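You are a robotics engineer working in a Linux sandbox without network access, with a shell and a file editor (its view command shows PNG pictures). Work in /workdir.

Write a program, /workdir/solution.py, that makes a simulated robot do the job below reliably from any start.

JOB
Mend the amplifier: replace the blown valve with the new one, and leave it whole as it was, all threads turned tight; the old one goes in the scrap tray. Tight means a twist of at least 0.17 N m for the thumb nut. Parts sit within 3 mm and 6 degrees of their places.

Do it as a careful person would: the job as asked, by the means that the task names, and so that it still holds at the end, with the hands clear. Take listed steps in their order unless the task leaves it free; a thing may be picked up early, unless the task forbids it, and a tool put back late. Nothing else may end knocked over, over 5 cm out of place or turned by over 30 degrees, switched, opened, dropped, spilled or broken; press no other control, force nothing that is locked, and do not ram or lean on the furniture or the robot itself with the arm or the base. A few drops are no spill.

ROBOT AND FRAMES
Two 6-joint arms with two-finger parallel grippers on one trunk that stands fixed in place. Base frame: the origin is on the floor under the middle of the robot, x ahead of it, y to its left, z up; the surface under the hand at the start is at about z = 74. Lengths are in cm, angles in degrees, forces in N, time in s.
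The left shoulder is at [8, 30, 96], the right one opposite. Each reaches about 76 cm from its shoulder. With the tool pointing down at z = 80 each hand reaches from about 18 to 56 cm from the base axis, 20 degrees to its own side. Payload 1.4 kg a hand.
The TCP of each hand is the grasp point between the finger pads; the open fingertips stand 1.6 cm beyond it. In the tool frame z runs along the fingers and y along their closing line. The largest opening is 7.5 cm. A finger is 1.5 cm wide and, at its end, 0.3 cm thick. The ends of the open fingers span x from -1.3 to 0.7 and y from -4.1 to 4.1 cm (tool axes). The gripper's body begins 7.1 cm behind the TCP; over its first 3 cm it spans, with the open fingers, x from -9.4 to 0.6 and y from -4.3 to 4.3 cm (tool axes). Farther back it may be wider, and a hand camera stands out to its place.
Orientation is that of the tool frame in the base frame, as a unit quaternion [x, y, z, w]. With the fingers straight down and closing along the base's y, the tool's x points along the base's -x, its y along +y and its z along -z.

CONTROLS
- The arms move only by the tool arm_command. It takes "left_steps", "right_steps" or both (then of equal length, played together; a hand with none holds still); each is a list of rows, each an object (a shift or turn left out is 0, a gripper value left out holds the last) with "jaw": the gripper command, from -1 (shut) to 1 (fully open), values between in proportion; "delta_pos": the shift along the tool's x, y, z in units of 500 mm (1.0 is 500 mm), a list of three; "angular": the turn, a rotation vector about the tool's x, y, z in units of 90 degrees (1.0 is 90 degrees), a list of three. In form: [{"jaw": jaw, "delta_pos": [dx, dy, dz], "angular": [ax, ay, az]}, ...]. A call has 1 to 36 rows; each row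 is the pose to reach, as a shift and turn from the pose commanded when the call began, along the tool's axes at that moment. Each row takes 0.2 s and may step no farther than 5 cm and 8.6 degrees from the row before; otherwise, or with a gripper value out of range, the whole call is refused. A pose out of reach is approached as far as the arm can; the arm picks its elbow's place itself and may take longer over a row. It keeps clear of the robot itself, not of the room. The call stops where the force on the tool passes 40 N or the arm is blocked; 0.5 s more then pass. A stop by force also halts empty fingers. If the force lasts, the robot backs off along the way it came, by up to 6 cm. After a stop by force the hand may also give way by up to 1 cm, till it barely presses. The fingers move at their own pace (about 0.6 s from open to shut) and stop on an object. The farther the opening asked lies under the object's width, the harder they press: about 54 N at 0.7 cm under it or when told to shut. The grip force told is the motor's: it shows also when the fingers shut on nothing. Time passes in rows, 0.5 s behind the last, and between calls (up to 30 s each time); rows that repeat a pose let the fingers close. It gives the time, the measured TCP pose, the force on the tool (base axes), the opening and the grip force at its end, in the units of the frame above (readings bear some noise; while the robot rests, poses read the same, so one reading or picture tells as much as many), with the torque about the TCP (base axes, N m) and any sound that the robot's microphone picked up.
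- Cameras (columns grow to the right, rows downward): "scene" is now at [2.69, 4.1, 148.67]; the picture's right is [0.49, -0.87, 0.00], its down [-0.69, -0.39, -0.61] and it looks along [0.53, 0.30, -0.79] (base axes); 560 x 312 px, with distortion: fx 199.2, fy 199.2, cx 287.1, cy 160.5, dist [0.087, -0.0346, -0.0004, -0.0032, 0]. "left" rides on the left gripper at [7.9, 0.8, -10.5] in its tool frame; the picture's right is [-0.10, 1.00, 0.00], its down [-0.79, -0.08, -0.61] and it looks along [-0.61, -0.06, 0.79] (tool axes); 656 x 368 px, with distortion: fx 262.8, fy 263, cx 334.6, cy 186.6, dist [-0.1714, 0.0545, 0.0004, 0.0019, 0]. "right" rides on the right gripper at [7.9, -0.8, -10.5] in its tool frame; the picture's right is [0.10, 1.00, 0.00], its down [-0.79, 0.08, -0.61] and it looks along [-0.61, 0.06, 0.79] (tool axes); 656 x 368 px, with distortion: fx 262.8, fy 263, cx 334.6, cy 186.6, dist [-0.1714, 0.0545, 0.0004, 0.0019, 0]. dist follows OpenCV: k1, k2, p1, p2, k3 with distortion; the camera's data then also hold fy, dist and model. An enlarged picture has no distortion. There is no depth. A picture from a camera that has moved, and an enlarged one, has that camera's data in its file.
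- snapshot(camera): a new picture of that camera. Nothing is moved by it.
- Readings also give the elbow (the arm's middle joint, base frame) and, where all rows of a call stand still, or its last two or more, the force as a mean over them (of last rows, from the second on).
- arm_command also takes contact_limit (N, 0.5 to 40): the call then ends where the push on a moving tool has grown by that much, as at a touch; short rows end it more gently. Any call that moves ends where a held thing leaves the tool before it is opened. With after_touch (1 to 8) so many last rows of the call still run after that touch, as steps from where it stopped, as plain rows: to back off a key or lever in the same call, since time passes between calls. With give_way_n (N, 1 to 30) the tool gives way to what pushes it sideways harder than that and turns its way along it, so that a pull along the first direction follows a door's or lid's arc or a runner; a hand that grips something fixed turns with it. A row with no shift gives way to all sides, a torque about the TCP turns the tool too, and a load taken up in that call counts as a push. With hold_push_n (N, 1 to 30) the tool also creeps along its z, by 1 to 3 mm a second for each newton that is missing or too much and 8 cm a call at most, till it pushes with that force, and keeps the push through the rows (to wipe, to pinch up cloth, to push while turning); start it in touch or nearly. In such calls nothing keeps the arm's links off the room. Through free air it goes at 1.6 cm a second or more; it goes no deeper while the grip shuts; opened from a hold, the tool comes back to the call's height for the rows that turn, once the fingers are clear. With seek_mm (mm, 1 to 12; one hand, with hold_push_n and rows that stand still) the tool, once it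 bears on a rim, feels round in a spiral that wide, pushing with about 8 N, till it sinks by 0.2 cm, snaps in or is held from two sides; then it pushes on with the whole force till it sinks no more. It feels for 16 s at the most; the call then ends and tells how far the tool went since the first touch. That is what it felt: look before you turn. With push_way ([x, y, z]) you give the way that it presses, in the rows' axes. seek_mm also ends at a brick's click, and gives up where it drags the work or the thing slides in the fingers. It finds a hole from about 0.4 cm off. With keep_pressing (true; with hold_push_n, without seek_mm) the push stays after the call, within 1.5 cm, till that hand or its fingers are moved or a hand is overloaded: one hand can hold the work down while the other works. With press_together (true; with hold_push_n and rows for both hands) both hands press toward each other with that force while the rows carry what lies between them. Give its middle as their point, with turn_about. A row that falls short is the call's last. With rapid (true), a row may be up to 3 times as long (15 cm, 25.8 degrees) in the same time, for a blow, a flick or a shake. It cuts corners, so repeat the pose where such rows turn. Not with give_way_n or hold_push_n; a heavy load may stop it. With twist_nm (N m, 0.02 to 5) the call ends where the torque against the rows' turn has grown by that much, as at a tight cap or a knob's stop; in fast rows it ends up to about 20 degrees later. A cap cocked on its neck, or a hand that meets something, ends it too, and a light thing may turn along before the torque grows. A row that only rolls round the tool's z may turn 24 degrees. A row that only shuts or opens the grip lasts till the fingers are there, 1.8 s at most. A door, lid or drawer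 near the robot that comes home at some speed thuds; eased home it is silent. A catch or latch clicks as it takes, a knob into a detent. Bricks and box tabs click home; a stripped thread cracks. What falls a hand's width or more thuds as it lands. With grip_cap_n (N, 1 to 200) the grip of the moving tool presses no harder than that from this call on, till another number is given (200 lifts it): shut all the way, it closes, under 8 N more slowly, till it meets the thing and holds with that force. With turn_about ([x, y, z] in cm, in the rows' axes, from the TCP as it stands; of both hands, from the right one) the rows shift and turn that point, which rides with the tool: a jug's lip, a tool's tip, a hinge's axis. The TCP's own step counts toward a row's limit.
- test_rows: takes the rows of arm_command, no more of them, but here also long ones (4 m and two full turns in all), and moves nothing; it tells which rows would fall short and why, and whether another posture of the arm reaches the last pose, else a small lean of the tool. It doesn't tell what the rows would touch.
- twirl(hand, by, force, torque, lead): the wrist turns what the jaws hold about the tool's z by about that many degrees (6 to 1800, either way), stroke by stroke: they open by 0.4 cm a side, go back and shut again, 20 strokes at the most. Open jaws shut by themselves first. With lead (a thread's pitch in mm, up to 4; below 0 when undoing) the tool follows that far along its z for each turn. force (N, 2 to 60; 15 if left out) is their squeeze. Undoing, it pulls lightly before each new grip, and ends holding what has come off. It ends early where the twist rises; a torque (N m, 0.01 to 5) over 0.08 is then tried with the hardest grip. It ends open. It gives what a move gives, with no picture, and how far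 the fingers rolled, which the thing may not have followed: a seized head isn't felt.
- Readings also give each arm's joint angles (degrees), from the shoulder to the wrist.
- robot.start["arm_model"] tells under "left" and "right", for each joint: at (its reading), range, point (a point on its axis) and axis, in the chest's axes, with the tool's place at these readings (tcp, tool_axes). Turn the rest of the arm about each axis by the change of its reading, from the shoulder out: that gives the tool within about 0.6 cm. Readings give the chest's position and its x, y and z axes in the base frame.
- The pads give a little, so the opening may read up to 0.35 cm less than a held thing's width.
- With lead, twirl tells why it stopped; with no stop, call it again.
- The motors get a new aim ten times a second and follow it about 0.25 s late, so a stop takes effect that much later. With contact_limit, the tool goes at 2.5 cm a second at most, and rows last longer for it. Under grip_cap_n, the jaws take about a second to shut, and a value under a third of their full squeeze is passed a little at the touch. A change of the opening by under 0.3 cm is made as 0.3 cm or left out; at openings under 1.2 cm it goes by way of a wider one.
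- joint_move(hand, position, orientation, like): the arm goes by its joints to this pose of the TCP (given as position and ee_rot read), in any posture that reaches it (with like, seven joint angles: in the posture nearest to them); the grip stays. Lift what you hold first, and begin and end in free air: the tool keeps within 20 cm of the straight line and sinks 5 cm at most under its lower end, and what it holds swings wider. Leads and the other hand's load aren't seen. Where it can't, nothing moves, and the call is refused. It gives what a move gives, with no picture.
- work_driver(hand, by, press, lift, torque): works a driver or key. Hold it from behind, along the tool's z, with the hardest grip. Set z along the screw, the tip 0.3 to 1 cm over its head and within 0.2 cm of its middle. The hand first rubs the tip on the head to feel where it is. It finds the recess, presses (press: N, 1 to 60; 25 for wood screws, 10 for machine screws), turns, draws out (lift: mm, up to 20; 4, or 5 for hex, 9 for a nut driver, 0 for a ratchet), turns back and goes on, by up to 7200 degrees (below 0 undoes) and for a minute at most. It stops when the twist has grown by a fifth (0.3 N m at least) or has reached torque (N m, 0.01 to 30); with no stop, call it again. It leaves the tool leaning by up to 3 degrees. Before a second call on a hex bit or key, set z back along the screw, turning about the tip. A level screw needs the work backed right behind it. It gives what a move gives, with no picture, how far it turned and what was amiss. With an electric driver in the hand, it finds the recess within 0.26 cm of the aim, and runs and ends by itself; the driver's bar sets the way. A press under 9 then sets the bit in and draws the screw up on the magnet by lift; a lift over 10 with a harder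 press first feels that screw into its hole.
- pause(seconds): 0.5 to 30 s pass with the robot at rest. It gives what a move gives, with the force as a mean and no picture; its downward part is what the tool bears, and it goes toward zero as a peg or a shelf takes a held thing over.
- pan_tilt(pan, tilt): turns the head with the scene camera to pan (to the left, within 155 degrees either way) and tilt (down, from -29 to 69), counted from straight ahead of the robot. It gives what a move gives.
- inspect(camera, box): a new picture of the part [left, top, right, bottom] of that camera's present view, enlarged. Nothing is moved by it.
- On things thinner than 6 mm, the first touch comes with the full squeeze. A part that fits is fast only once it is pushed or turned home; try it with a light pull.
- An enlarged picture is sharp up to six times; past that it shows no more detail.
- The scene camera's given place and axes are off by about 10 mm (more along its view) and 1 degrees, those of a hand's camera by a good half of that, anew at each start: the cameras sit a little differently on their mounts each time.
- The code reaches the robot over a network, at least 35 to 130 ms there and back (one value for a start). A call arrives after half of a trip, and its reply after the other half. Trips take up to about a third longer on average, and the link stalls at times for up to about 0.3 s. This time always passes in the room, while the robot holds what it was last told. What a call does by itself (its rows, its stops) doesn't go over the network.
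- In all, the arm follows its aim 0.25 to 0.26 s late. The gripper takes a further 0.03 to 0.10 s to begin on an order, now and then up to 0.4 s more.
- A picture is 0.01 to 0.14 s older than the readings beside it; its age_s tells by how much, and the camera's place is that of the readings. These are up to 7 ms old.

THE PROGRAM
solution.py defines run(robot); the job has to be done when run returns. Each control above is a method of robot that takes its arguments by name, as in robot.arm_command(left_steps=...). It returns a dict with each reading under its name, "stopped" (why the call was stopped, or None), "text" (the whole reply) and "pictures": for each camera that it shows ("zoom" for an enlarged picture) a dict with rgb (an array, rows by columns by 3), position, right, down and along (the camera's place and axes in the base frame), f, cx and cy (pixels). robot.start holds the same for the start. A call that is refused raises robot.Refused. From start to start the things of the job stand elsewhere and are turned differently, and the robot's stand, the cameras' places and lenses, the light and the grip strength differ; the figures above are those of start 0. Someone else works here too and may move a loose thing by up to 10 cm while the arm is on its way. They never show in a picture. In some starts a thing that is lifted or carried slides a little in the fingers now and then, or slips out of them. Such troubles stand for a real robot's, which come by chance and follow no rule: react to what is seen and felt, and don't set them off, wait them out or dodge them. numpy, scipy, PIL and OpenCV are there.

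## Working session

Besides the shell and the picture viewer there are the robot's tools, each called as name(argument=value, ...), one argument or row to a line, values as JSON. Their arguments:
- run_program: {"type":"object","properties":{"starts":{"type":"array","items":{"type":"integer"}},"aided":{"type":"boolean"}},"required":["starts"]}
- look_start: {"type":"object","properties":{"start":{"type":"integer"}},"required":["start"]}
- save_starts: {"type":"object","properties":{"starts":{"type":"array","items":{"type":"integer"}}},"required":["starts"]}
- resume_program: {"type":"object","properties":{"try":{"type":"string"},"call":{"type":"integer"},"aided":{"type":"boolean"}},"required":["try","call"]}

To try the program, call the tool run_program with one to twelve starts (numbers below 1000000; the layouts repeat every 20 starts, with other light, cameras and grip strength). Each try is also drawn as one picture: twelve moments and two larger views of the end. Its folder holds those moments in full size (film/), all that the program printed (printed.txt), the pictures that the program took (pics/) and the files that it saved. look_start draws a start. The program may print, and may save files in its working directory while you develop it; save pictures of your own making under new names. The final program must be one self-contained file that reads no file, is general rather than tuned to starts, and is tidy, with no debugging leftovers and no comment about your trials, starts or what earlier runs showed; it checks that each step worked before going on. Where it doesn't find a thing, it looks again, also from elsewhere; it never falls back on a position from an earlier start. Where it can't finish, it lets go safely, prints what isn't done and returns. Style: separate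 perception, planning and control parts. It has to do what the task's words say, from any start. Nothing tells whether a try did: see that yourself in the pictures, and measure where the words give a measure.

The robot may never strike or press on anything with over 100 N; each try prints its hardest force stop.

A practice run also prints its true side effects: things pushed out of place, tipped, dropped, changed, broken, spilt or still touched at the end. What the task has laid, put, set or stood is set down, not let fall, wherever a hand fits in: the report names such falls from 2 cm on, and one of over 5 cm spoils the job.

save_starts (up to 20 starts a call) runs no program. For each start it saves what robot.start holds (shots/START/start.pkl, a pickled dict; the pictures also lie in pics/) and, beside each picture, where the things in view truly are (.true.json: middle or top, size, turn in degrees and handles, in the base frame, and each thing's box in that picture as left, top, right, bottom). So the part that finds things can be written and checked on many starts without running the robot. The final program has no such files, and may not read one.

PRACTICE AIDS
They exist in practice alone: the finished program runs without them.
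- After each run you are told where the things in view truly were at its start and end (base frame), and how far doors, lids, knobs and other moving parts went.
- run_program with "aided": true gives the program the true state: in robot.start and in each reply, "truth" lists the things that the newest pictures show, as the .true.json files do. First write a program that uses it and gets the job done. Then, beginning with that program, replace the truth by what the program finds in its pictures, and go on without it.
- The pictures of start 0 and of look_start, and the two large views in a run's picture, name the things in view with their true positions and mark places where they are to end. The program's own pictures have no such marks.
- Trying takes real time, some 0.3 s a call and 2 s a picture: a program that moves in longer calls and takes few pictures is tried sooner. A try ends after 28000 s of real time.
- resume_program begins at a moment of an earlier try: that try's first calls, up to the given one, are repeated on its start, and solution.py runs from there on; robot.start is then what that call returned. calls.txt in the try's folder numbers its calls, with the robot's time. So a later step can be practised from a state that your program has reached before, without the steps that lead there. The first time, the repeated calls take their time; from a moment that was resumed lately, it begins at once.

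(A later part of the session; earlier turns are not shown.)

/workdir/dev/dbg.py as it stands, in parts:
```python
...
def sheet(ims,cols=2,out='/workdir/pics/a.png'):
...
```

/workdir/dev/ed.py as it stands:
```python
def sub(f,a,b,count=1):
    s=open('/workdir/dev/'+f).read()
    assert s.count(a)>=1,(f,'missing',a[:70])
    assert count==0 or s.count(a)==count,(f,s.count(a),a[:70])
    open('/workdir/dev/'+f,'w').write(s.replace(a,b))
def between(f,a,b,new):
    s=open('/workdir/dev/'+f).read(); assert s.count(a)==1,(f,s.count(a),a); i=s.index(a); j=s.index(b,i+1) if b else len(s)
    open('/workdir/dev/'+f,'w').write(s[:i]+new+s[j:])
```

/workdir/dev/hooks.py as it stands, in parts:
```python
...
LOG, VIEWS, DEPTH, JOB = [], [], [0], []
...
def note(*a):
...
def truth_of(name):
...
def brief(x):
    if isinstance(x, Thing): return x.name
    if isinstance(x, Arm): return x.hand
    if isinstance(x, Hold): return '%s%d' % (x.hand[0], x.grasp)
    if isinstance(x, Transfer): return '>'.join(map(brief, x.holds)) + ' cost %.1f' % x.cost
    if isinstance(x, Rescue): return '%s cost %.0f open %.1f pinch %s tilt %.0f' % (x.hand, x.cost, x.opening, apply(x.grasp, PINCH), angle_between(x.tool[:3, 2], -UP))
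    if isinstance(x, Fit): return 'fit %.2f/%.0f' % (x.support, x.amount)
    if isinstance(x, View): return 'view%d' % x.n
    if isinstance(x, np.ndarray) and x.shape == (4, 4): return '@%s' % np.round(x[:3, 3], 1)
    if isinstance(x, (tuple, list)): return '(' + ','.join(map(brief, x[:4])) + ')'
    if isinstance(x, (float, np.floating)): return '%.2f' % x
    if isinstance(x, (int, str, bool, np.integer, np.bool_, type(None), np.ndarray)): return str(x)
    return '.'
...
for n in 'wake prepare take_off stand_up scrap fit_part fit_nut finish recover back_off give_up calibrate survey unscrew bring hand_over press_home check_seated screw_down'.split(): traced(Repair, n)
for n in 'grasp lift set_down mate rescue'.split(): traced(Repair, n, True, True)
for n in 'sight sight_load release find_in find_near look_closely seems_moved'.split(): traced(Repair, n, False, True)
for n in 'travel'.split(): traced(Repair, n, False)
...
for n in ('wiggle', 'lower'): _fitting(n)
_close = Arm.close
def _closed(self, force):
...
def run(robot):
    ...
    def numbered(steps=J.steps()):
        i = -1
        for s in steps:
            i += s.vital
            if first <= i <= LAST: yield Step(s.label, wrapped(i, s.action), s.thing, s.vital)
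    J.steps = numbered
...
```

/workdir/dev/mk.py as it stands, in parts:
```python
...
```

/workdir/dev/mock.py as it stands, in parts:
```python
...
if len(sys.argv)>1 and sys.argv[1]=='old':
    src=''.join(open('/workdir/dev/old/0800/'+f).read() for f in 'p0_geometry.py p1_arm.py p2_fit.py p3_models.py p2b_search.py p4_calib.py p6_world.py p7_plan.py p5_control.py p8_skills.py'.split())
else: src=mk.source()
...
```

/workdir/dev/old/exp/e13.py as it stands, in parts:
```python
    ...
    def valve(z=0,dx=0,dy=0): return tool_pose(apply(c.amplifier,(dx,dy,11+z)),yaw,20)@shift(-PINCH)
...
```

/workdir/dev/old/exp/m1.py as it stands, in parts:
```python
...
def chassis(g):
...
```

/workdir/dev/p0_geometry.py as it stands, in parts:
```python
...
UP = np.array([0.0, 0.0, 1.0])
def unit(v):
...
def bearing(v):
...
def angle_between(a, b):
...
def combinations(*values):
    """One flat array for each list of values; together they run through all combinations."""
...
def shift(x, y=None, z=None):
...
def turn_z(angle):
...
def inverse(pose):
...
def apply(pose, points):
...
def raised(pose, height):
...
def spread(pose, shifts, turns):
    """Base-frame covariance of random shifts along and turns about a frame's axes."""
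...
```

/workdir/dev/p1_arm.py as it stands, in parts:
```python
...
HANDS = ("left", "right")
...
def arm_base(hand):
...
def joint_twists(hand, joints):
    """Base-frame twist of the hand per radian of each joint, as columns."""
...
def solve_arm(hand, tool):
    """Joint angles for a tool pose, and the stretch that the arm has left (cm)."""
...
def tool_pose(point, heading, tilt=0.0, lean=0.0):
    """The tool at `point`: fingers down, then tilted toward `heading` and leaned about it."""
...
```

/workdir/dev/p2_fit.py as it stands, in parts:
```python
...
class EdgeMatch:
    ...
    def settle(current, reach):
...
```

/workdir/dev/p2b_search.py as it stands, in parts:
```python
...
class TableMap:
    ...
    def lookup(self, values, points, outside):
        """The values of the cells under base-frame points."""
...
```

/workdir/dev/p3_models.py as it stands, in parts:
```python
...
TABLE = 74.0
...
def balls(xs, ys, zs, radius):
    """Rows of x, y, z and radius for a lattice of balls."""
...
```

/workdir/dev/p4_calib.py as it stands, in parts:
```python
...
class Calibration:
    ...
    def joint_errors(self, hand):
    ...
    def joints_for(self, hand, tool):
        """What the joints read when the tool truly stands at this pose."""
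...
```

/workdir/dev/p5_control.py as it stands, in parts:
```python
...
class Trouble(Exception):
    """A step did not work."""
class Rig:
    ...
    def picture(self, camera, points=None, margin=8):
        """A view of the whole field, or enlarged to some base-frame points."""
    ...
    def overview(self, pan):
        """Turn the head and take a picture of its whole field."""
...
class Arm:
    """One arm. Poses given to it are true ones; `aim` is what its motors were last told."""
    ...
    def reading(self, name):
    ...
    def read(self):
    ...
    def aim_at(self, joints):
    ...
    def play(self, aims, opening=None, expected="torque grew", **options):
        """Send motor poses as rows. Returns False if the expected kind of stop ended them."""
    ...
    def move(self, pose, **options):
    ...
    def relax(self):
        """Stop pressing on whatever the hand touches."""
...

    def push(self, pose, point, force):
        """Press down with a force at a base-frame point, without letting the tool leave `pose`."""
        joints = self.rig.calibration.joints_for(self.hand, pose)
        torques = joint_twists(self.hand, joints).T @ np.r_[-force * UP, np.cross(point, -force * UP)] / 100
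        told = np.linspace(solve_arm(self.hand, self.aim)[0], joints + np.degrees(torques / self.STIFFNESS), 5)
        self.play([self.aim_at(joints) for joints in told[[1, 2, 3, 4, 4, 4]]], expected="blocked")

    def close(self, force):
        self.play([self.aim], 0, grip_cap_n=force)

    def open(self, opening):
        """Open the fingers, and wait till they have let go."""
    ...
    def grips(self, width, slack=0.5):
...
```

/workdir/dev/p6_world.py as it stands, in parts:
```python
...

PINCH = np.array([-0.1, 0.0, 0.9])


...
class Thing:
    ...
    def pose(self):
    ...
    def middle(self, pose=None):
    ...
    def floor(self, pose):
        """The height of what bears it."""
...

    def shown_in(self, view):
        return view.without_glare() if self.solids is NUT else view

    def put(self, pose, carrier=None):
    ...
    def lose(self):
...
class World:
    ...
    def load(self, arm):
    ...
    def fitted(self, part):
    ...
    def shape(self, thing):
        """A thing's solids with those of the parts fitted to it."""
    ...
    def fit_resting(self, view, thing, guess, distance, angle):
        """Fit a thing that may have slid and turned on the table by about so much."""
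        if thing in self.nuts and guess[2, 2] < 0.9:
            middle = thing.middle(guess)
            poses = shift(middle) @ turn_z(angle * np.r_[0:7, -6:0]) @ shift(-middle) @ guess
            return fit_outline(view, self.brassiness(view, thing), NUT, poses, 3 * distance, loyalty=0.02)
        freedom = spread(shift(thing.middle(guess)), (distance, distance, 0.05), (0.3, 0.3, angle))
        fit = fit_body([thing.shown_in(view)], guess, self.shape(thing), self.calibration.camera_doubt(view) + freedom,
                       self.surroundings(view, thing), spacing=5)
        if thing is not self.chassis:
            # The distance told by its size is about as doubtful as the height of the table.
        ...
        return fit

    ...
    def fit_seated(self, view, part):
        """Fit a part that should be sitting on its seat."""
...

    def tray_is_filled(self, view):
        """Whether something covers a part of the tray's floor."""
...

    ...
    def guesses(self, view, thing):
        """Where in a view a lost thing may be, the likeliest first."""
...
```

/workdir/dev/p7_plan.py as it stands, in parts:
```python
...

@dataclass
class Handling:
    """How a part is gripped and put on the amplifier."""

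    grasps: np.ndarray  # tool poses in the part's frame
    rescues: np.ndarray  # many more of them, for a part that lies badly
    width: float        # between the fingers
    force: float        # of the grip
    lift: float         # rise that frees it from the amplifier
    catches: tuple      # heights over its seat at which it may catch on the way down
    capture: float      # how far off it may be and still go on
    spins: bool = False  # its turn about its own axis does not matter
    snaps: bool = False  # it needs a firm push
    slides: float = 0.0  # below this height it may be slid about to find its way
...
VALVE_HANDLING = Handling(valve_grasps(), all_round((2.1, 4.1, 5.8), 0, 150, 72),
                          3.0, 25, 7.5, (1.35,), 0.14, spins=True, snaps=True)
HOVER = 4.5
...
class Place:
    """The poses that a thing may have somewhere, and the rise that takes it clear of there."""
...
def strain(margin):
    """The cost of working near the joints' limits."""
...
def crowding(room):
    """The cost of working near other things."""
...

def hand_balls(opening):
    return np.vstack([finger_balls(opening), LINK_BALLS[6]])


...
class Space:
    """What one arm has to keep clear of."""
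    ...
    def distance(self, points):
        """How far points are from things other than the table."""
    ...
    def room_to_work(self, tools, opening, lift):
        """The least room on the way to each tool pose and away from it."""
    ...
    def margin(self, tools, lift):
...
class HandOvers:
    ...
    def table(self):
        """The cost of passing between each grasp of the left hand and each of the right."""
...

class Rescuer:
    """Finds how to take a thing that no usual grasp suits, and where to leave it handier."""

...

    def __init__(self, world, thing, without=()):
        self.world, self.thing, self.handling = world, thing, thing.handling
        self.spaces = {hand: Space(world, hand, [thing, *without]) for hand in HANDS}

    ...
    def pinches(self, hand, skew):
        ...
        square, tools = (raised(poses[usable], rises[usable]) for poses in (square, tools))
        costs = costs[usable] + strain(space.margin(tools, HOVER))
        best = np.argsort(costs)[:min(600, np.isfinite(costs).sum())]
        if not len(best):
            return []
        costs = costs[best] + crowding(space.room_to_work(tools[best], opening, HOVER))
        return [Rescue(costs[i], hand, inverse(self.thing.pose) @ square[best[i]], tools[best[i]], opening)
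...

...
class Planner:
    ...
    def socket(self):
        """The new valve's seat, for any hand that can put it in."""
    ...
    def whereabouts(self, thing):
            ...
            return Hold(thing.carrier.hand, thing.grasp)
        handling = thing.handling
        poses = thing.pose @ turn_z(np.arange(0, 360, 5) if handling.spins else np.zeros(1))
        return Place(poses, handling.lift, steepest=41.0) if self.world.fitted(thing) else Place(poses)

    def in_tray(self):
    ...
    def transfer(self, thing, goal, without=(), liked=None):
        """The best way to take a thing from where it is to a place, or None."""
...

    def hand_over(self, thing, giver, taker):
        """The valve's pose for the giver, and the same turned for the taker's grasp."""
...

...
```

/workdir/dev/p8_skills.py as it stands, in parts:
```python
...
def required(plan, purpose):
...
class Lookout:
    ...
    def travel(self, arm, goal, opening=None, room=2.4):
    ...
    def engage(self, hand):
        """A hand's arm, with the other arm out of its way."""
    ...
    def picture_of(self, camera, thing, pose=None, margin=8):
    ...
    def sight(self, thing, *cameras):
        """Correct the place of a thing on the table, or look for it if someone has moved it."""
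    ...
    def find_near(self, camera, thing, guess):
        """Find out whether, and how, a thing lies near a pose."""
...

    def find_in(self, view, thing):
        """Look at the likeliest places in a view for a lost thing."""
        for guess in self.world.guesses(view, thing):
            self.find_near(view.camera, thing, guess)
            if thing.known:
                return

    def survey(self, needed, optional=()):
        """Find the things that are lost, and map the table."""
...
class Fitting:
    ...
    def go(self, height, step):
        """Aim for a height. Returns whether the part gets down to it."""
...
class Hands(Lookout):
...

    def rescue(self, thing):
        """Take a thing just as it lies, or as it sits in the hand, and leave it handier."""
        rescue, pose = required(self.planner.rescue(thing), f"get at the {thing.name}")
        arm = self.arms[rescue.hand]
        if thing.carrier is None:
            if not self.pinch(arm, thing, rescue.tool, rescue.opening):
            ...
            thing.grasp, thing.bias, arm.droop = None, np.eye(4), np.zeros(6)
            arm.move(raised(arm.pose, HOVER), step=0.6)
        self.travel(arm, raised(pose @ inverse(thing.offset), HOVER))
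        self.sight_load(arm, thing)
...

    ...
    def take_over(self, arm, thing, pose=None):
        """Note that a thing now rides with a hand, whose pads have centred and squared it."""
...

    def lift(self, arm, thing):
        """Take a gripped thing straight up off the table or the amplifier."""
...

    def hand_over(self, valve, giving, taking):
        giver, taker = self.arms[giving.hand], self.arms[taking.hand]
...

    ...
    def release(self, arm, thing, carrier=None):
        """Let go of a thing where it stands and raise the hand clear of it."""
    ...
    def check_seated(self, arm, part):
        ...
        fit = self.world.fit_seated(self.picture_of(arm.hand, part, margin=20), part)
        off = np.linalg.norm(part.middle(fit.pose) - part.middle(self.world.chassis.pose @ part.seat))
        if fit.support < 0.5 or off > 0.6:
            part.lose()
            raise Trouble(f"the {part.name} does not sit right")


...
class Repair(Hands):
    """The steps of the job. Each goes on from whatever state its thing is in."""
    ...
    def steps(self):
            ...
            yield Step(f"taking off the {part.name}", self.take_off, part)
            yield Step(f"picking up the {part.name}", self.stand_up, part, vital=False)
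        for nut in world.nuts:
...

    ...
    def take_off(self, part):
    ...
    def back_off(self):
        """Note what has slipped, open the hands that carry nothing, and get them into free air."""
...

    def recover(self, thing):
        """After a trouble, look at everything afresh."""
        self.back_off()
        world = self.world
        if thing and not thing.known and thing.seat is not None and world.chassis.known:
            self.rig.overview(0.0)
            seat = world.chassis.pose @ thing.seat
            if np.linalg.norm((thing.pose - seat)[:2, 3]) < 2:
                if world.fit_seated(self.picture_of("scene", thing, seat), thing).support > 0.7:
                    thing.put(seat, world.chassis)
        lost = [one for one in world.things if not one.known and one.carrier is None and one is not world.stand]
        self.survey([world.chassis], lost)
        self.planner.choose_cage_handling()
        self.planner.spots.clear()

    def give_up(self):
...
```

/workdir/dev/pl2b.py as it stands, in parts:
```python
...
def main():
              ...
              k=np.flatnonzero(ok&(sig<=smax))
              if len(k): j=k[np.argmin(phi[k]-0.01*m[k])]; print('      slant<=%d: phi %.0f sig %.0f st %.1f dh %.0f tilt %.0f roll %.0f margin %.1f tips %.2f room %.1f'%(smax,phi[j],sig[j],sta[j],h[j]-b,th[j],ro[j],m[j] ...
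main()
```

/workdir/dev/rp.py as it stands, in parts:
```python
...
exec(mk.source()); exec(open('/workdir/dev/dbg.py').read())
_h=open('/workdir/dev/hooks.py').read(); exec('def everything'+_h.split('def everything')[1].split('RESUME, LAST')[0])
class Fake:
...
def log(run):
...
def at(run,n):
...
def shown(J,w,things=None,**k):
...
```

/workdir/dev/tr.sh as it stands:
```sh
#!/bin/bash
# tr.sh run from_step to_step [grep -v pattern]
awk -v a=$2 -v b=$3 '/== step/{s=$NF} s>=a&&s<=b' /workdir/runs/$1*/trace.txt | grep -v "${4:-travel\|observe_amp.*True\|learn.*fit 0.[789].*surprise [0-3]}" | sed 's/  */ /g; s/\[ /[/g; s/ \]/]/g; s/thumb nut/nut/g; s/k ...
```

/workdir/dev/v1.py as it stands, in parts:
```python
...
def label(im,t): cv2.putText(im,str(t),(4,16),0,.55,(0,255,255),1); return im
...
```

```bash
cd /workdir/dev; cat > /tmp/e1.py <<'E'
exec(open('/workdir/dev/ed.py').read())
# --- planning: the rise that clears the amplifier
sub('p7_plan.py','''def hand_balls(opening):''','''def clearing(world, thing):
    """The rise that takes a thing clear of the amplifier."""
    if world.fitted(thing):
        return thing.handling.lift
    rises = np.arange(HOVER, 15, 0.5)
    centres = apply(inverse(world.chassis.pose) @ raised(thing.pose, rises), thing.balls[:, :3])
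    room = np.min([solid.distance(centres) for solid in world.shape(world.chassis)], axis=0) - thing.balls[:, 3]
    return rises[np.argmax(room.min(1) > 0.3)]


def hand_balls(opening):''')
sub('p7_plan.py','''        self.world, self.thing, self.handling = world, thing, thing.handling
''','''        self.world, self.thing, self.handling, self.lift = world, thing, thing.handling, clearing(world, thing)
''')
sub('p7_plan.py','strain(space.margin(tools, HOVER))\n        best','strain(space.margin(tools, self.lift))\n        best')
sub('p7_plan.py','crowding(space.room_to_work(tools[best], opening, HOVER))','crowding(space.room_to_work(tools[best], opening, self.lift))')
sub('p7_plan.py','''        handling = thing.handling
        poses = thing.pose @ turn_z(np.arange(0, 360, 5) if handling.spins else np.zeros(1))
        return Place(poses, handling.lift, steepest=41.0) if self.world.fitted(thing) else Place(poses)
''','''        poses = thing.pose @ turn_z(np.arange(0, 360, 5) if thing.handling.spins else np.zeros(1))
        return Place(poses, clearing(self.world, thing), steepest=41.0 if self.world.fitted(thing) else 180.0)
''')
# --- world
sub('p6_world.py','''    def shown_in(self, view):''','''    def lies_askew(self, pose):
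        """Whether it leans on something, or has come to rest above the table."""
        return np.abs(self.slopes - angle_between(pose[:3, 2], UP)).min() > 8 or self.floor(pose) > TABLE

    def shown_in(self, view):''')
sub('p6_world.py','''        freedom = spread(shift(thing.middle(guess)), (distance, distance, 0.05), (0.3, 0.3, angle))
''','''        rise, tilt = (distance, angle) if thing not in self.nuts and thing.lies_askew(guess) else (0.05, 0.3)
        freedom = spread(shift(thing.middle(guess)), (distance, distance, rise), (tilt, tilt, angle))
''')
sub('p6_world.py','''    def tray_is_filled(self, view):''','''    def near_seat(self, part, pose, distance):
        return np.linalg.norm(part.middle(pose) - part.middle(self.chassis.pose @ part.seat)) < distance

    def tray_is_filled(self, view):''')
# --- skills
sub('p8_skills.py','''    def find_in(self, view, thing):
        """Look at the likeliest places in a view for a lost thing."""
        for guess in self.world.guesses(view, thing):
            self.find_near(view.camera, thing, guess)
            if thing.known:
                return
''','''    def find_on_seat(self, camera, part):
        """Find out whether a part that was last near its seat sits there, or has stuck over it."""
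        world = self.world
        if part.seat is None or part.offset is None or not world.chassis.known:
            return
        seat = world.chassis.pose @ part.seat
        if np.linalg.norm((part.pose - seat)[:2, 3]) > 4:
            return
        fit = world.fit_seated(self.picture_of(camera, part, seat, 20), part)
        if fit.support < 0.7 or fit.amount < 20:
            part.lose()
        elif not world.near_seat(part, fit.pose, 1.0 if part in world.nuts else 0.6):
            part.put(fit.pose)
        elif not world.fitted(part):
            part.put(seat, world.chassis)

    def find_in(self, view, thing):
        """Look at the likeliest places in a view for a lost thing."""
        self.find_on_seat(view.camera, thing)
        for guess in [] if thing.known else self.world.guesses(view, thing):
            self.find_near(view.camera, thing, guess)
            if thing.known:
                return
''')
sub('p8_skills.py','''        rescue, pose = required(self.planner.rescue(thing), f"get at the {thing.name}")
        arm = self.arms[rescue.hand]
''','''        rescue, pose = required(self.planner.rescue(thing), f"get at the {thing.name}")
        arm, height = self.arms[rescue.hand], clearing(self.world, thing)
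''')
sub('p8_skills.py','''            arm.move(raised(arm.pose, HOVER), step=0.6)
        self.travel''','''            self.raise_clear(arm, thing, arm.pose, height)
        self.travel''')
between('p8_skills.py','    def lift(self, arm, thing):','    def hand_over(self, valve','''    def raise_clear(self, arm, thing, tool, height):
        """Raise a gripped thing in stages to a height over a tool pose. If it sticks, leave it."""
        for rise in (*np.arange(2, height - 1, 3), height):
            arm.move(raised(tool, max(rise, arm.pose[2, 3] - tool[2, 3])), step=1.2 if rise > 2 else 0.6)
            if arm.pose[2, 3] < tool[2, 3] + rise - 1.7:
                arm.move(tool, step=0.6)
                self.release(arm, thing)
                thing.lose()
                raise Trouble(f"the {thing.name} sticks")
        arm.settle(raised(tool, height), PINCH, 0.8, 5, tries=1)

    def lift(self, arm, thing):
        """Take a gripped thing straight up off the table or the amplifier."""
        tool, height = arm.pose, clearing(self.world, thing)
        arm.droop = np.zeros(6)
        if thing.handling.snaps and self.world.near_seat(thing, thing.pose, 2):
            for rise in (1.2, 2.0, 2.8, 3.6):
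                arm.move(raised(tool, rise), step=0.4, rest=1)
                if arm.pose[2, 3] > tool[2, 3] + 0.4 + 0.3 * rise:
                    break
            else:
                arm.relax()
                raise Trouble(f"the {thing.name} does not come out")
        self.take_over(arm, thing, arm.pose @ inverse(tool) @ thing.pose)
        self.raise_clear(arm, thing, tool, height)
        if not arm.grips(thing.handling.width):
            raise Trouble(f"the {thing.name} did not come along")

''')
sub('p8_skills.py','''        off = np.linalg.norm(part.middle(fit.pose) - part.middle(self.world.chassis.pose @ part.seat))
        if fit.support < 0.5 or off > 0.6:
''','''        if fit.support < 0.5 or not self.world.near_seat(part, fit.pose, 0.6):
''')
sub('p8_skills.py','''self.stand_up, part, vital=False)''','''self.stand_up, part, vital=part not in world.nuts)''')
between('p8_skills.py','    def recover(self, thing):','        lost = [one','''    def recover(self, thing):
        """After a trouble, look at everything afresh."""
        self.back_off()
        world = self.world
        if thing and not thing.known:
            self.rig.overview(0.0)
            self.find_on_seat("scene", thing)
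''')
sub('p8_skills.py','''        self.survey([world.chassis], lost)
''','''        self.survey([world.chassis], lost)
        if thing and world.fitted(thing):
            self.find_on_seat("scene", thing)
''')
sub('hooks.py','''            i += s.vital
''','''            i += s.vital and not s.label.startswith('picking')
''')
sub('hooks.py',"'sight sight_load release find_in","'sight sight_load release find_on_seat find_in")
sub('hooks.py','''_close = Arm.close''','''_rc = Repair.raise_clear
def _raised(self, arm, thing, tool, height):
    lags = []; move = arm.move
    def m(pose, **k): move(pose, **k); lags.append(pose[2, 3] - arm.pose[2, 3])
    arm.move = m
    try: _rc(self, arm, thing, tool, height)
    finally: del arm.move; note('raise_clear', thing.name, height, 'lags', np.array(lags))
Repair.raise_clear = _raised
_close = Arm.close''')
E
python3 /tmp/e1.py; grep -n "def take_off" -A 22 p8_skills.py; grep -n "def locate" -A 8 p8_skills.py
```

```text
668:    def take_off(self, part):
669-        if part.carrier is None:
670-            return
671-        if part in self.world.nuts and self.world.fitted(part):
672-            self.unscrew(part)
673-        if part not in self.planner.spots or self.planner.transfer(part, self.planner.spot(part)) is None:
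674-            self.planner.allot_spots()
675-        arm, pose = self.bring(part, lambda: required(self.planner.spot(part), f"put the {part.name} aside"))
676-        self.holds[part] = Hold(arm.hand, part.grasp)
677-        self.travel(arm, raised(pose @ inverse(part.offset), HOVER))
678-        self.sight_load(arm, part)
679-        self.set_down(arm, part, pose)
680-        self.sight(part, arm.hand)
681-
682-    def stand_up(self, part):
683-        """See to it that a part that may have fallen stands upright on the table."""
684-        for _ in range(7):
685-            self.locate(part)
686-            if part.carrier is None and part.stands_on_table():
687-                return
688-            self.rescue(part)
689-        raise Trouble(f"the {part.name} does not stand up")
690-
200:    def locate(self, thing):
201-        """See to it that a loose thing is known, and lies level with what bears it."""
202-        if thing.carrier is None:
203-            if not thing.known:
204-                self.survey([self.world.chassis, thing])
205-            thing.put(raised(thing.pose, thing.floor(thing.pose) - thing.bottom(thing.pose)))
206-
207-
208-# =============================================================================
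```

```bash
cd /workdir/dev; cat > /tmp/e2.py <<'E'
exec(open('/workdir/dev/ed.py').read())
sub('p8_skills.py','''                return
            self.rescue(part)
        raise Trouble(f"the {part.name} does not stand up")''','''                return
            if self.world.fitted(part):
                self.take_off(part)
            else:
                self.rescue(part)
        raise Trouble(f"the {part.name} does not stand up")''')
E
python3 /tmp/e2.py; cat p1_arm.py; sed -n 1,75p p4_calib.py; cat pl1.py; ls ../runs | grep -E "start(1|21|41)$"
```

```text
# =============================================================================
# Arm kinematics. Joints: base yaw, shoulder, elbow, wrist pitch, wrist yaw, roll.
# =============================================================================

HANDS = ("left", "right")
SIDE = {"left": 1, "right": -1}
UPPER_ARM, FOREARM, WRIST_LINK, HAND_LENGTH, CRANK = 26.4, (6.0, 24.5), 7.4, 16.63, 4.4
JOINT_RANGE = np.array([[-148, 173], [-88, 118], [2, 175], [-88, 88], [-88, 88], [-118, 118]], float)


def arm_base(hand):
    return np.array([6.0, 30.0 * SIDE[hand], 96.0])


def arm_frames(hand, joints):
    """The frames behind the six joints, then the tool's."""
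    yaw, shoulder, elbow, pitch, swing, roll = np.moveaxis(joints, -1, 0)
    links = (shift(arm_base(hand)) @ turn_z(yaw),
             shift(2, 0, 0) @ turn_y(shoulder),
             shift(0, 0, UPPER_ARM) @ turn_y(elbow),
             shift(-FOREARM[0], 0, FOREARM[1]) @ turn_y(pitch),
             shift(0, 0, WRIST_LINK) @ turn_x(-swing),
             turn_z(roll),
             shift(CRANK, 0, HAND_LENGTH))
    return list(itertools.accumulate(links, np.matmul))


def joint_twists(hand, joints):
    """Base-frame twist of the hand per radian of each joint, as columns."""
    axes = ((2, 1), (1, 1), (1, 1), (1, 1), (0, -1), (2, 1))
    return np.column_stack([sign * adjoint(f)[:, 3 + axis]
                            for f, (axis, sign) in zip(arm_frames(hand, joints), axes)])


def solve_arm(hand, tool):
    """Joint angles for a tool pose, and the stretch that the arm has left (cm)."""
    wrist = apply(tool, (-CRANK, 0, -HAND_LENGTH)) - arm_base(hand)
    yaw = bearing(wrist)
    local = turn_z(-yaw) @ tool
    pitch = wrap(np.degrees(np.arctan2(local[..., 0, 2], local[..., 2, 2])) - 120) + 120
    swing = np.degrees(np.arcsin(np.clip(local[..., 1, 2], -1, 1)))
    roll = bearing((turn_x(swing) @ turn_y(-pitch) @ local)[..., :3, 0])
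    out = np.hypot(wrist[..., 0], wrist[..., 1]) - 2 - WRIST_LINK * np.sin(np.radians(pitch))
    up = wrist[..., 2] - WRIST_LINK * np.cos(np.radians(pitch))
    a, b, span = UPPER_ARM, np.hypot(*FOREARM), np.hypot(out, up)
    bend = np.arccos(np.clip((span ** 2 - a * a - b * b) / (2 * a * b), -1, 1))
    shoulder = np.degrees(np.arctan2(out, up) - np.arctan2(b * np.sin(bend), a + b * np.cos(bend)))
    elbow = np.degrees(bend + np.arctan2(*FOREARM))
    return np.stack([yaw, shoulder, elbow, pitch - shoulder - elbow, swing, roll], -1), a + b - span


def limit_margin(joints):
    return np.minimum(joints - JOINT_RANGE[:, 0], JOINT_RANGE[:, 1] - joints).min(-1)


def tool_pose(point, heading, tilt=0.0, lean=0.0):
    """The tool at `point`: fingers down, then tilted toward `heading` and leaned about it."""
    return shift(point) @ turn_z(heading) @ turn_x(lean) @ turn_y(180 - np.asarray(tilt))


# =============================================================================
# Perception: what the readings get wrong, learned from pictures of the amplifier
# =============================================================================

class Calibration:
    """A Kalman filter over the arms' and the head camera's errors and the amplifier's place.

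    Each arm has fixed joint offsets, joint slack that changes as it moves, and a small
    shift of its base. The hand cameras' mounts are measured against the fingers.
    """

    OFFSET = {"left": slice(0, 6), "right": slice(15, 21)}
    SLACK = {"left": slice(6, 12), "right": slice(21, 27)}
    BASE = {"left": slice(12, 15), "right": slice(27, 30)}
    HEAD, AMPLIFIER, SIZE = slice(30, 36), slice(36, 40), 40
    SLACK_SIGMA = np.radians([0.12, 0.15, 0.15, 0.25, 0.25, 0.25])

    def __init__(self):
        self.state, self.covariance = np.zeros(self.SIZE), np.zeros((self.SIZE, self.SIZE))
        self.loosen(self.HEAD, np.r_[0.6, 0.6, 1.2, np.radians([0.7] * 3)])
        for hand in HANDS:
            self.loosen(self.SLACK[hand], self.SLACK_SIGMA)
            self.loosen_arm(hand)
        self.mount = dict(CAMERA_MOUNT)
        self.amplifier = None

    @property
    def pose(self):
        """The frame that the amplifier's parts ride with."""
        return self.amplifier

    def place_amplifier(self, pose, distance=2.0, angle=4.0):
        self.amplifier = level(pose, TABLE)
        self.covariance[self.AMPLIFIER, :] = self.covariance[:, self.AMPLIFIER] = 0
        self.loosen_amplifier(distance, angle, 0.15)

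    def loosen(self, part, sigma):
        self.covariance[part, part] += np.diag(np.square(sigma))

    def loosen_amplifier(self, distance, angle, height=0.0):
        self.loosen(self.AMPLIFIER, [distance, distance, height, np.radians(angle)])

    def loosen_arm(self, hand):
        self.loosen(self.OFFSET[hand], np.radians([1.0, 1.3, 1.3, 2.2, 2.2, 2.2]))
        self.loosen(self.BASE[hand], [0.35] * 3)

    def arm_moved(self, hand, travel):
        """The slack is forgotten as the joints turn by `travel` degrees."""
        slack, kept = self.SLACK[hand], np.exp(-0.1 - np.abs(travel) / 15)
        self.state[slack] *= kept
        self.covariance[slack, :] *= kept[:, None]
        self.covariance[:, slack] *= kept
        self.loosen(slack, np.sqrt(1 - kept ** 2) * self.SLACK_SIGMA)

    def joint_errors(self, hand):
        return np.degrees(self.state[self.OFFSET[hand]] + self.state[self.SLACK[hand]])

    def true_tool(self, hand, read, joints):
        true = arm_frames(hand, joints + self.joint_errors(hand))[-1]
        return shift(self.state[self.BASE[hand]]) @ true @ inverse(arm_frames(hand, joints)[-1]) @ read

    def joints_for(self, hand, tool):
        """What the joints read when the tool truly stands at this pose."""
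        return solve_arm(hand, shift(-self.state[self.BASE[hand]]) @ tool)[0] - self.joint_errors(hand)

    def margin(self, hand, tool):
        """Degrees to the nearest joint limit; a nearly stretched arm counts as near a limit."""
        joints, stretch = solve_arm(hand, shift(-self.state[self.BASE[hand]]) @ tool)
        return np.min([limit_margin(joints), limit_margin(joints - self.joint_errors(hand)), 5 * stretch - 1], axis=0)

    def true_camera(self, camera, reported, joints):
        if camera == "scene":
            return reported @ from_twist(self.state[self.HEAD])
exec(open('st3.py').read().split("\nif __name__")[0])
for f in ('p4_calib','p6_world','p7_plan'): exec(open(f+'.py').read())
class FakeArm:
    def __init__(s,h): s.hand=h; s.pose=Planner.rest_pose(h); s.opening=7.5
    true_joints=property(lambda s: solve_arm(s.hand,s.pose)[0])
def make(s):
    c=Calibration(); W=World(c,{h:FakeArm(h) for h in HANDS}); B=bodies(s); W.table,w=tmap(s)
    c.place_amplifier(B[0][0]); W.chassis.known=True; W.tray.put(B[1][0]); P=B[2][0]
    W.new_valve.put(shift(*apply(P,(0,0,4))[:2],75.5)@turn_z(bearing(P[:3,2]))@turn_y(92)@shift(0,0,-4))
    if len(B)>3: W.stand.put(B[3][0])
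    return W,Planner(W),w
def vg(h):
    G=VALVE_HANDLING.grasps[h.grasp]; return '%s(%.1f,%d)'%(h.hand[0],apply(G,PINCH)[2],round(np.degrees(np.arctan2(G[0,2],-G[2,2]))))
def show(p): return 'NONE' if p is None else '>'.join(map(vg,p.holds))+' %.1f'%p.cost
if __name__=='__main__':
  keep=None; ims=[]
  for s in range(21,41):
    W,P,w=make(s); t=time.time()
    if keep: P.__dict__.update(keep)
    else: P.passing; keep=dict(hand_overs=P.hand_overs,passing=P.passing); print('tables %.1f'%(time.time()-t))
    t=time.time(); o=P.transfer(W.old_valve,P.in_tray(),W.covers); n=P.transfer(W.new_valve,P.socket(),W.covers+[W.old_valve]); t1=time.time()
    st=[P.strokes(x) for x in W.nuts]; t2=time.time(); P.choose_cage_handling(); P.allot_spots()
    print(s,'old',show(o),'| new',show(n),'|',[x and (x[0].hand[0],10+5*x[0].grasp,int(x[2]-x[1])) for x in st],len(P.spots),'%.1f %.1f %.1f'%(t1-t,t2-t1,time.time()-t2))
    im=draw(W.table,w,s)
    for part,pose in P.spots.items():
        q=apply(pose,corners_of(part.bulk)); q=np.c_[(80-q[:,1])*3,(105-q[:,0])*3].astype(np.int32); cv2.fillConvexPoly(im,cv2.convexHull(q),{'guard cage':(0,0,0),'valve shield':(255,0,255),'keeper bar':(255,255,255),'thumb nut':(0,255,255)}[part.name])
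    ims.append(im[60:290,60:420].copy()); label(ims[-1],s)
  sheet(ims,4)
002_start1
016_start21
033_start41
```

```bash
cd /workdir/dev; W=170 ./tr.sh 033_start41 7 7 'learn|observe' | head -30; cat > /tmp/t2.py <<'E'
exec(open('/workdir/dev/rp.py').read())
L,V,S=log('033_start41'); print({k:v[1] for k,v in S.items()})
n=S[7][1]; J,w=at('033_start41',n+1); W=J.world
print(W.new_valve.pose.round(2), W.new_valve.middle(), W.stand.known and W.stand.pose[:3,3], W.tray.pose[:3,3])
print([t for l in L for t in l[2].get('truth') or [] if t['name']=='new valve'][-1])
print('errors',J.calibration.joint_errors('right').round(1), J.calibration.state[27:30].round(2))
ov=[v for v in V if v['camera']=='scene' and v['f']<300 and v['n']>n][0]
J,w=at('033_start41',ov['n']); sheet([shown(J,w)],1)
print('inland', W.table.lookup(W.table.inland,W.new_valve.middle()[None],0))
E
OMP_NUM_THREADS=1 python3 /tmp/t2.py
```

```text
 277 429.1 == step 7
 277 429.1 fit_part(new)
 277 429.1 bring(new, ., None)
 277 429.1 transfer(new, .) -> None 
 277 429.1 rescue(new)
 277 429.1 rescue(new) -> None 
 277 429.1 !! TROUBLE found no way to get at the new
 277 429.1 recover(new)
 277 429.1 back_off()
 279 431.5 survey((amplifier), ())
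 283 432.6 observe_amplifier(view283) -> fit 0.96/390 
 286 433.9 fit_part(new)
 286 433.9 bring(new, ., None)
 286 433.9 transfer(new, .) -> None 
 286 433.9 rescue(new)
 286 433.9 rescue(new) -> None 
 286 433.9 !! TROUBLE found no way to get at the new
 286 433.9 recover(new)
 286 433.9 back_off()
 288 436.9 survey((amplifier), ())
 292 438.0 observe_amplifier(view292) -> fit 0.97/391 
 295 439.3 fit_part(new)
 295 439.3 bring(new, ., None)
 295 439.3 transfer(new, .) -> None 
 295 439.3 rescue(new)
 295 439.3 rescue(new) -> None 
 295 439.3 !! TROUBLE found no way to get at the new
 295 439.3 recover(new)
 295 439.3 back_off()
 297 442.4 survey((amplifier), ())
{0: 0, 1: 41, 2: 98, 3: 177, 4: 197, 5: 218, 6: 240, 7: 277, 100: 326}
[[ -0.01   0.94   0.33  78.77]
 [  0.03   0.33  -0.94 -15.11]
 [ -1.    -0.    -0.04  75.66]
 [  0.     0.     0.     1.  ]] [ 80.1  -18.86  75.51] [79.33 -7.13 74.05] [ 63.14 -11.05  73.56]
{'name': 'new valve', 'centre': [80.1, -17.9, 75.6], 'size': [3.2, 3.2, 8.0], 'yaw': -71.0, 'tilt': 92, 'foot_top_z': [73.8, 77.3]}
errors [-1.3  1.2 -0.4  3.1 -0.9  2.8] [ 0.32 -0.13  0.21]
inland [21.]
```

View /workdir/pics/a.png

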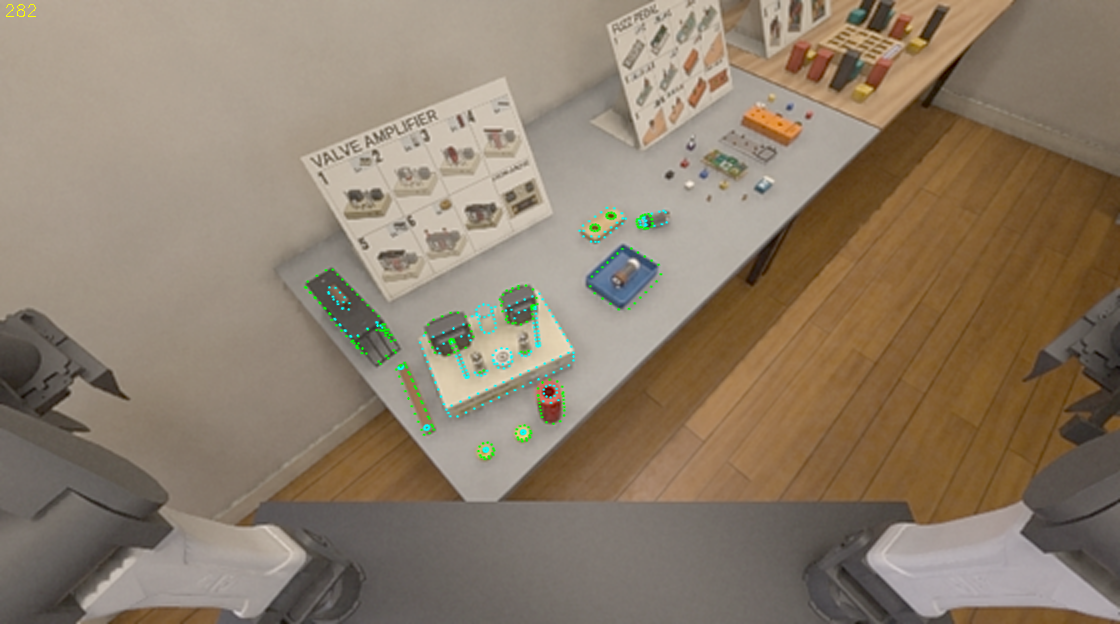

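```bash
cd /workdir/dev; cat > /tmp/e3.py <<'E'
exec(open('/workdir/dev/ed.py').read())
sub('p7_plan.py','''class Rescuer:
''','''@dataclass
class Rake:
    """Shut fingers laid over a lying valve, their tips `beyond` its axis in the level direction `out`."""

    cost: float
    hand: str
    tool: np.ndarray
    out: np.ndarray
    beyond: float


class Rescuer:
''')
sub('p7_plan.py','''    def hand_over(self, thing, giver, taker):''','''    def rake(self, valve, hands=HANDS):
        """How to lay a hand on a valve that is too far off to be gripped, so as to roll it nearer; or None."""
        station, beyond, heading, tilt, roll = combinations(
            (2.1, 3.6), np.arange(0.7, 2.4, 0.15), np.arange(-30, 31, 6), np.arange(55, 81, 5), (-90, 90))
        across, rakes = unit(np.cross(valve.pose[:3, 2], UP)), []
        for hand in hands:
            space, out = Space(self.world, hand, [valve]), across * np.sign(across @ (valve.middle() - arm_base(hand)))
            heights = 1.7 - beyond * np.tan(np.radians(82 - tilt)) / 2
            tips = apply(valve.pose, np.outer(station, UP)) + np.outer(beyond, out) + np.outer(heights, UP)
            tools = tool_pose(tips, bearing(out) + heading, tilt) @ turn_z(roll) @ shift(-FINGERTIP)
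            costs = np.abs(heading) / 20 + np.abs(tilt - 70) / 20 - 4 * beyond
            usable = np.flatnonzero(space.margin(tools, HOVER) > 1)
            if len(usable):
                room = np.min([space.room(shift(-back * out) @ tools[usable], 0) for back in (0, 2, 4)], axis=0)
                rakes += [Rake(cost, hand, tools[i], out, beyond[i])
                          for i, cost in zip(usable, costs[usable] + crowding(room - 0.2)) if np.isfinite(cost)]
        return min(rakes, key=lambda one: one.cost, default=None)

    def hand_over(self, thing, giver, taker):''')
sub('p6_world.py','''PINCH = np.array([-0.1, 0.0, 0.9])
''','''PINCH, FINGERTIP = np.array([-0.1, 0.0, 0.9]), np.array([0.1, 0.0, 1.45])
''')
E
python3 /tmp/e3.py; cat > /tmp/t3.py <<'E'
exec(open('/workdir/dev/rp.py').read())
J,w=at('033_start41',282); W=J.world; P=J.planner; v=W.new_valve
base=v.pose.copy(); base=shift(0,0.0,0)@base
for d in (0,1,2,3,4,5,6,8):
    across=unit(np.cross(base[:3,2],UP)); out=across*np.sign(across[0])
    v.put(shift(-d*out)@base); t=time.time(); r=P.rake(v); t1=time.time()-t
    tr=P.transfer(v,P.socket()); rs=P.rescue(v)
    print(d, r and (r.hand,round(r.cost,1),round(r.beyond,2),'tilt %.0f'%angle_between(r.tool[:3,2],-UP),solve_arm(r.hand,r.tool)[0].round(0),'room %.1f'%Space(W,r.hand,[v]).room(r.tool,0)),'%.1fs'%t1,'| transfer',tr and round(tr.cost,1),'| rescue',rs and round(rs[0].cost,1))
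E
OMP_NUM_THREADS=1 python3 /tmp/t3.py
```

```text
0 ('right', np.float64(-6.7), np.float64(1.9), 'tilt 70', array([  7.,  96.,  24., -10.,  -5.,  92.]), 'room 1.5') 0.2s | transfer None | rescue None
1 ('right', np.float64(-8.8), np.float64(2.35), 'tilt 70', array([  5.,  95.,  26., -12.,   2.,  89.]), 'room 1.6') 0.4s | transfer None | rescue None
2 ('right', np.float64(-9.4), np.float64(2.35), 'tilt 70', array([ 3., 97., 23., -9., 15., 84.]), 'room 1.5') 0.5s | transfer None | rescue None
3 ('right', np.float64(-9.4), np.float64(2.35), 'tilt 70', array([  3.,  90.,  38., -17.,  16.,  84.]), 'room 1.7') 0.5s | transfer None | rescue None
4 ('right', np.float64(-9.4), np.float64(2.35), 'tilt 70', array([  2.,  86.,  46., -21.,  16.,  84.]), 'room 1.7') 0.7s | transfer None | rescue 83.4
5 ('right', np.float64(-9.4), np.float64(2.35), 'tilt 70', array([  2.,  83.,  53., -25.,  16.,  84.]), 'room 1.7') 0.6s | transfer None | rescue 80.4
6 ('right', np.float64(-9.4), np.float64(2.35), 'tilt 70', array([  2.,  80.,  59., -28.,  17.,  84.]), 'room 1.7') 0.6s | transfer None | rescue 71.1
8 ('right', np.float64(-9.4), np.float64(2.35), 'tilt 70', array([  1.,  76.,  68., -34.,  17.,  84.]), 'room 1.7') 0.6s | transfer None | rescue 63.1
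```

```bash
cd /workdir/dev; cat > /tmp/e4.py <<'E'
exec(open('/workdir/dev/ed.py').read())
between('p5_control.py','    def push(self, pose, point, force):','    def close(self, force):','''    def give(self, pose, point, force):
        """The degrees by which the joints give when the tool presses down with a force at a base-frame point."""
        joints = self.rig.calibration.joints_for(self.hand, pose)
        torques = joint_twists(self.hand, joints).T @ np.r_[-force * UP, np.cross(point, -force * UP)] / 100
        return np.degrees(torques / self.STIFFNESS)

    def push(self, pose, point, force):
        """Press down with a force at a base-frame point, without letting the tool leave `pose`."""
        pressed = self.rig.calibration.joints_for(self.hand, pose) + self.give(pose, point, force)
        told = np.linspace(solve_arm(self.hand, self.aim)[0], pressed, 5)
        self.play([self.aim_at(joints) for joints in told[[1, 2, 3, 4, 4, 4]]], expected="blocked")

''')
sub('p8_skills.py','''    def rescue(self, thing):
        """Take a thing just as it lies, or as it sits in the hand, and leave it handier."""
        rescue, pose = required(self.planner.rescue(thing), f"get at the {thing.name}")
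''','''    def roll_nearer(self, valve):
        """Lay shut fingers on a valve and draw them back. It rolls along half as far as they go."""
        rake = required(self.planner.rake(valve), f"get at the {valve.name}")
        arm, before = self.engage(rake.hand), valve.middle()
        self.travel(arm, raised(rake.tool, HOVER), 0)
        self.sight(valve, arm.hand)
        if np.linalg.norm(valve.middle() - before) > 2.5:
            return
        rake = required(self.planner.rake(valve, [arm.hand]), f"get at the {valve.name}")
        arm.move(raised(rake.tool, 1.5), step=0.8)
        arm.settle(raised(rake.tool, 1.5), FINGERTIP, 0.3, 3, tries=2)
        arm.droop += arm.give(rake.tool, apply(rake.tool, FINGERTIP), 2.0)
        arm.move(rake.tool, step=0.4, rest=2)
        start = apply(arm.pose, FINGERTIP)
        beyond = min((start - valve.middle()) @ rake.out, 3.0)
        arm.move(shift(-2 * max(beyond - 0.3, 0) * rake.out) @ rake.tool, step=0.25, rest=2)
        valve.put(shift((apply(arm.pose, FINGERTIP) - start) @ rake.out / 2 * rake.out) @ valve.pose)
        arm.droop = np.zeros(6)
        arm.move(raised(arm.pose, HOVER), step=0.6)
        self.sight(valve, arm.hand)

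    def rescue(self, thing):
        """Take a thing just as it lies, or as it sits in the hand, and leave it handier."""
        plan = self.planner.rescue(thing)
        if plan is None and thing.handling is VALVE_HANDLING and thing.carrier is None:
            self.roll_nearer(thing)
            return
        rescue, pose = required(plan, f"get at the {thing.name}")
''')
sub('hooks.py',"'grasp lift set_down mate rescue'","'grasp lift set_down mate rescue roll_nearer'")
E
python3 /tmp/e4.py; cat > x_rake.py <<'E'
_mv = Arm.move
def _moved(self, pose, **k):
    _mv(self, pose, **k)
    if JOB[0].world.load(self) is None and self.opening < 1:
        v = JOB[0].world.new_valve; note('move', 'tip-goal', apply(self.pose, FINGERTIP) - apply(pose, FINGERTIP), 'tip-valve', apply(self.pose, FINGERTIP) - v.middle(), 'q', self.joints.round(0), 'F', self.reading('contact_force'))
        self.rig.picture(self.hand); self.rig.picture('scene', v.middle() + np.array([[-9, -9, 0], [9, 9, 0]])); note('truth', [(t['centre'], t['yaw']) for t in truth_of('new valve')])
Arm.move = _moved
E
./mk.py dev patience=3 last=7 resume=033_start41:7 x_rake.py; grep -n "^277\|^276\| 277" ../runs/033_start41/calls.txt | head -3
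```

```text
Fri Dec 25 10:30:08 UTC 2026
resume 033_start41 call 277
173:173 277.8 s arm_command
276:276 429.1 s arm_command
277:277 429.1 s inspect
```

resume_program(
  try="033_start41",
  call=277,
  aided=true,
)

```text
start 41: the program ran to its end; ended at 610 s after 123 calls; force stops 0; side effects: none; picture: runs/037_start41/film.png
truly, at the start (base frame, cm): valve amplifier middle [44.7, 15.1, 82.6], turned -63.0 degrees; guard cage middle [41.3, 13.3, 85.7], turned -63.0 degrees; new valve middle [80.1, -17.9, 75.6], turned -71.0 degrees; valve shield middle [41.3, 13.3, 83.8], turned -63.0 degrees; thumb nut middle [38.2, 19.4, 90.6], turned -63.0 degrees; thumb nut middle [44.4, 7.3, 90.6], turned -63.0 degrees; scrap tray top [63.5, -9.3, 74.4], turned -41.0 degrees; scrap tray middle [63.5, -9.3, 75.5], turned 139.0 degrees; leaflet middle [78.1, 28.1, 87.3], turned -52.0 degrees
truly, at the end (base frame, cm): valve amplifier middle [44.7, 15.1, 82.6], turned -63.0 degrees; keeper bar middle [36.6, 29.4, 74.4], turned 30.0 degrees; guard cage middle [50.6, 42.2, 80.3], turned -134.0 degrees; new valve middle [41.3, 13.3, 83.5], turned 56.0 degrees; valve shield middle [33.6, 5.0, 78.4], turned -103.0 degrees; thumb nut middle [26.4, 15.8, 74.6], turned -116.0 degrees; thumb nut middle [29.5, 9.7, 74.6], turned -109.0 degrees; blown valve middle [63.8, -9.8, 75.9], turned -130.0 degrees; scrap tray top [63.5, -9.3, 74.4], turned -41.0 degrees; scrap tray middle [63.5, -9.3, 75.5], turned 139.0 degrees; leaflet middle [78.1, 28.1, 87.3], turned -52.0 degrees
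undone: [] time 609.2
```

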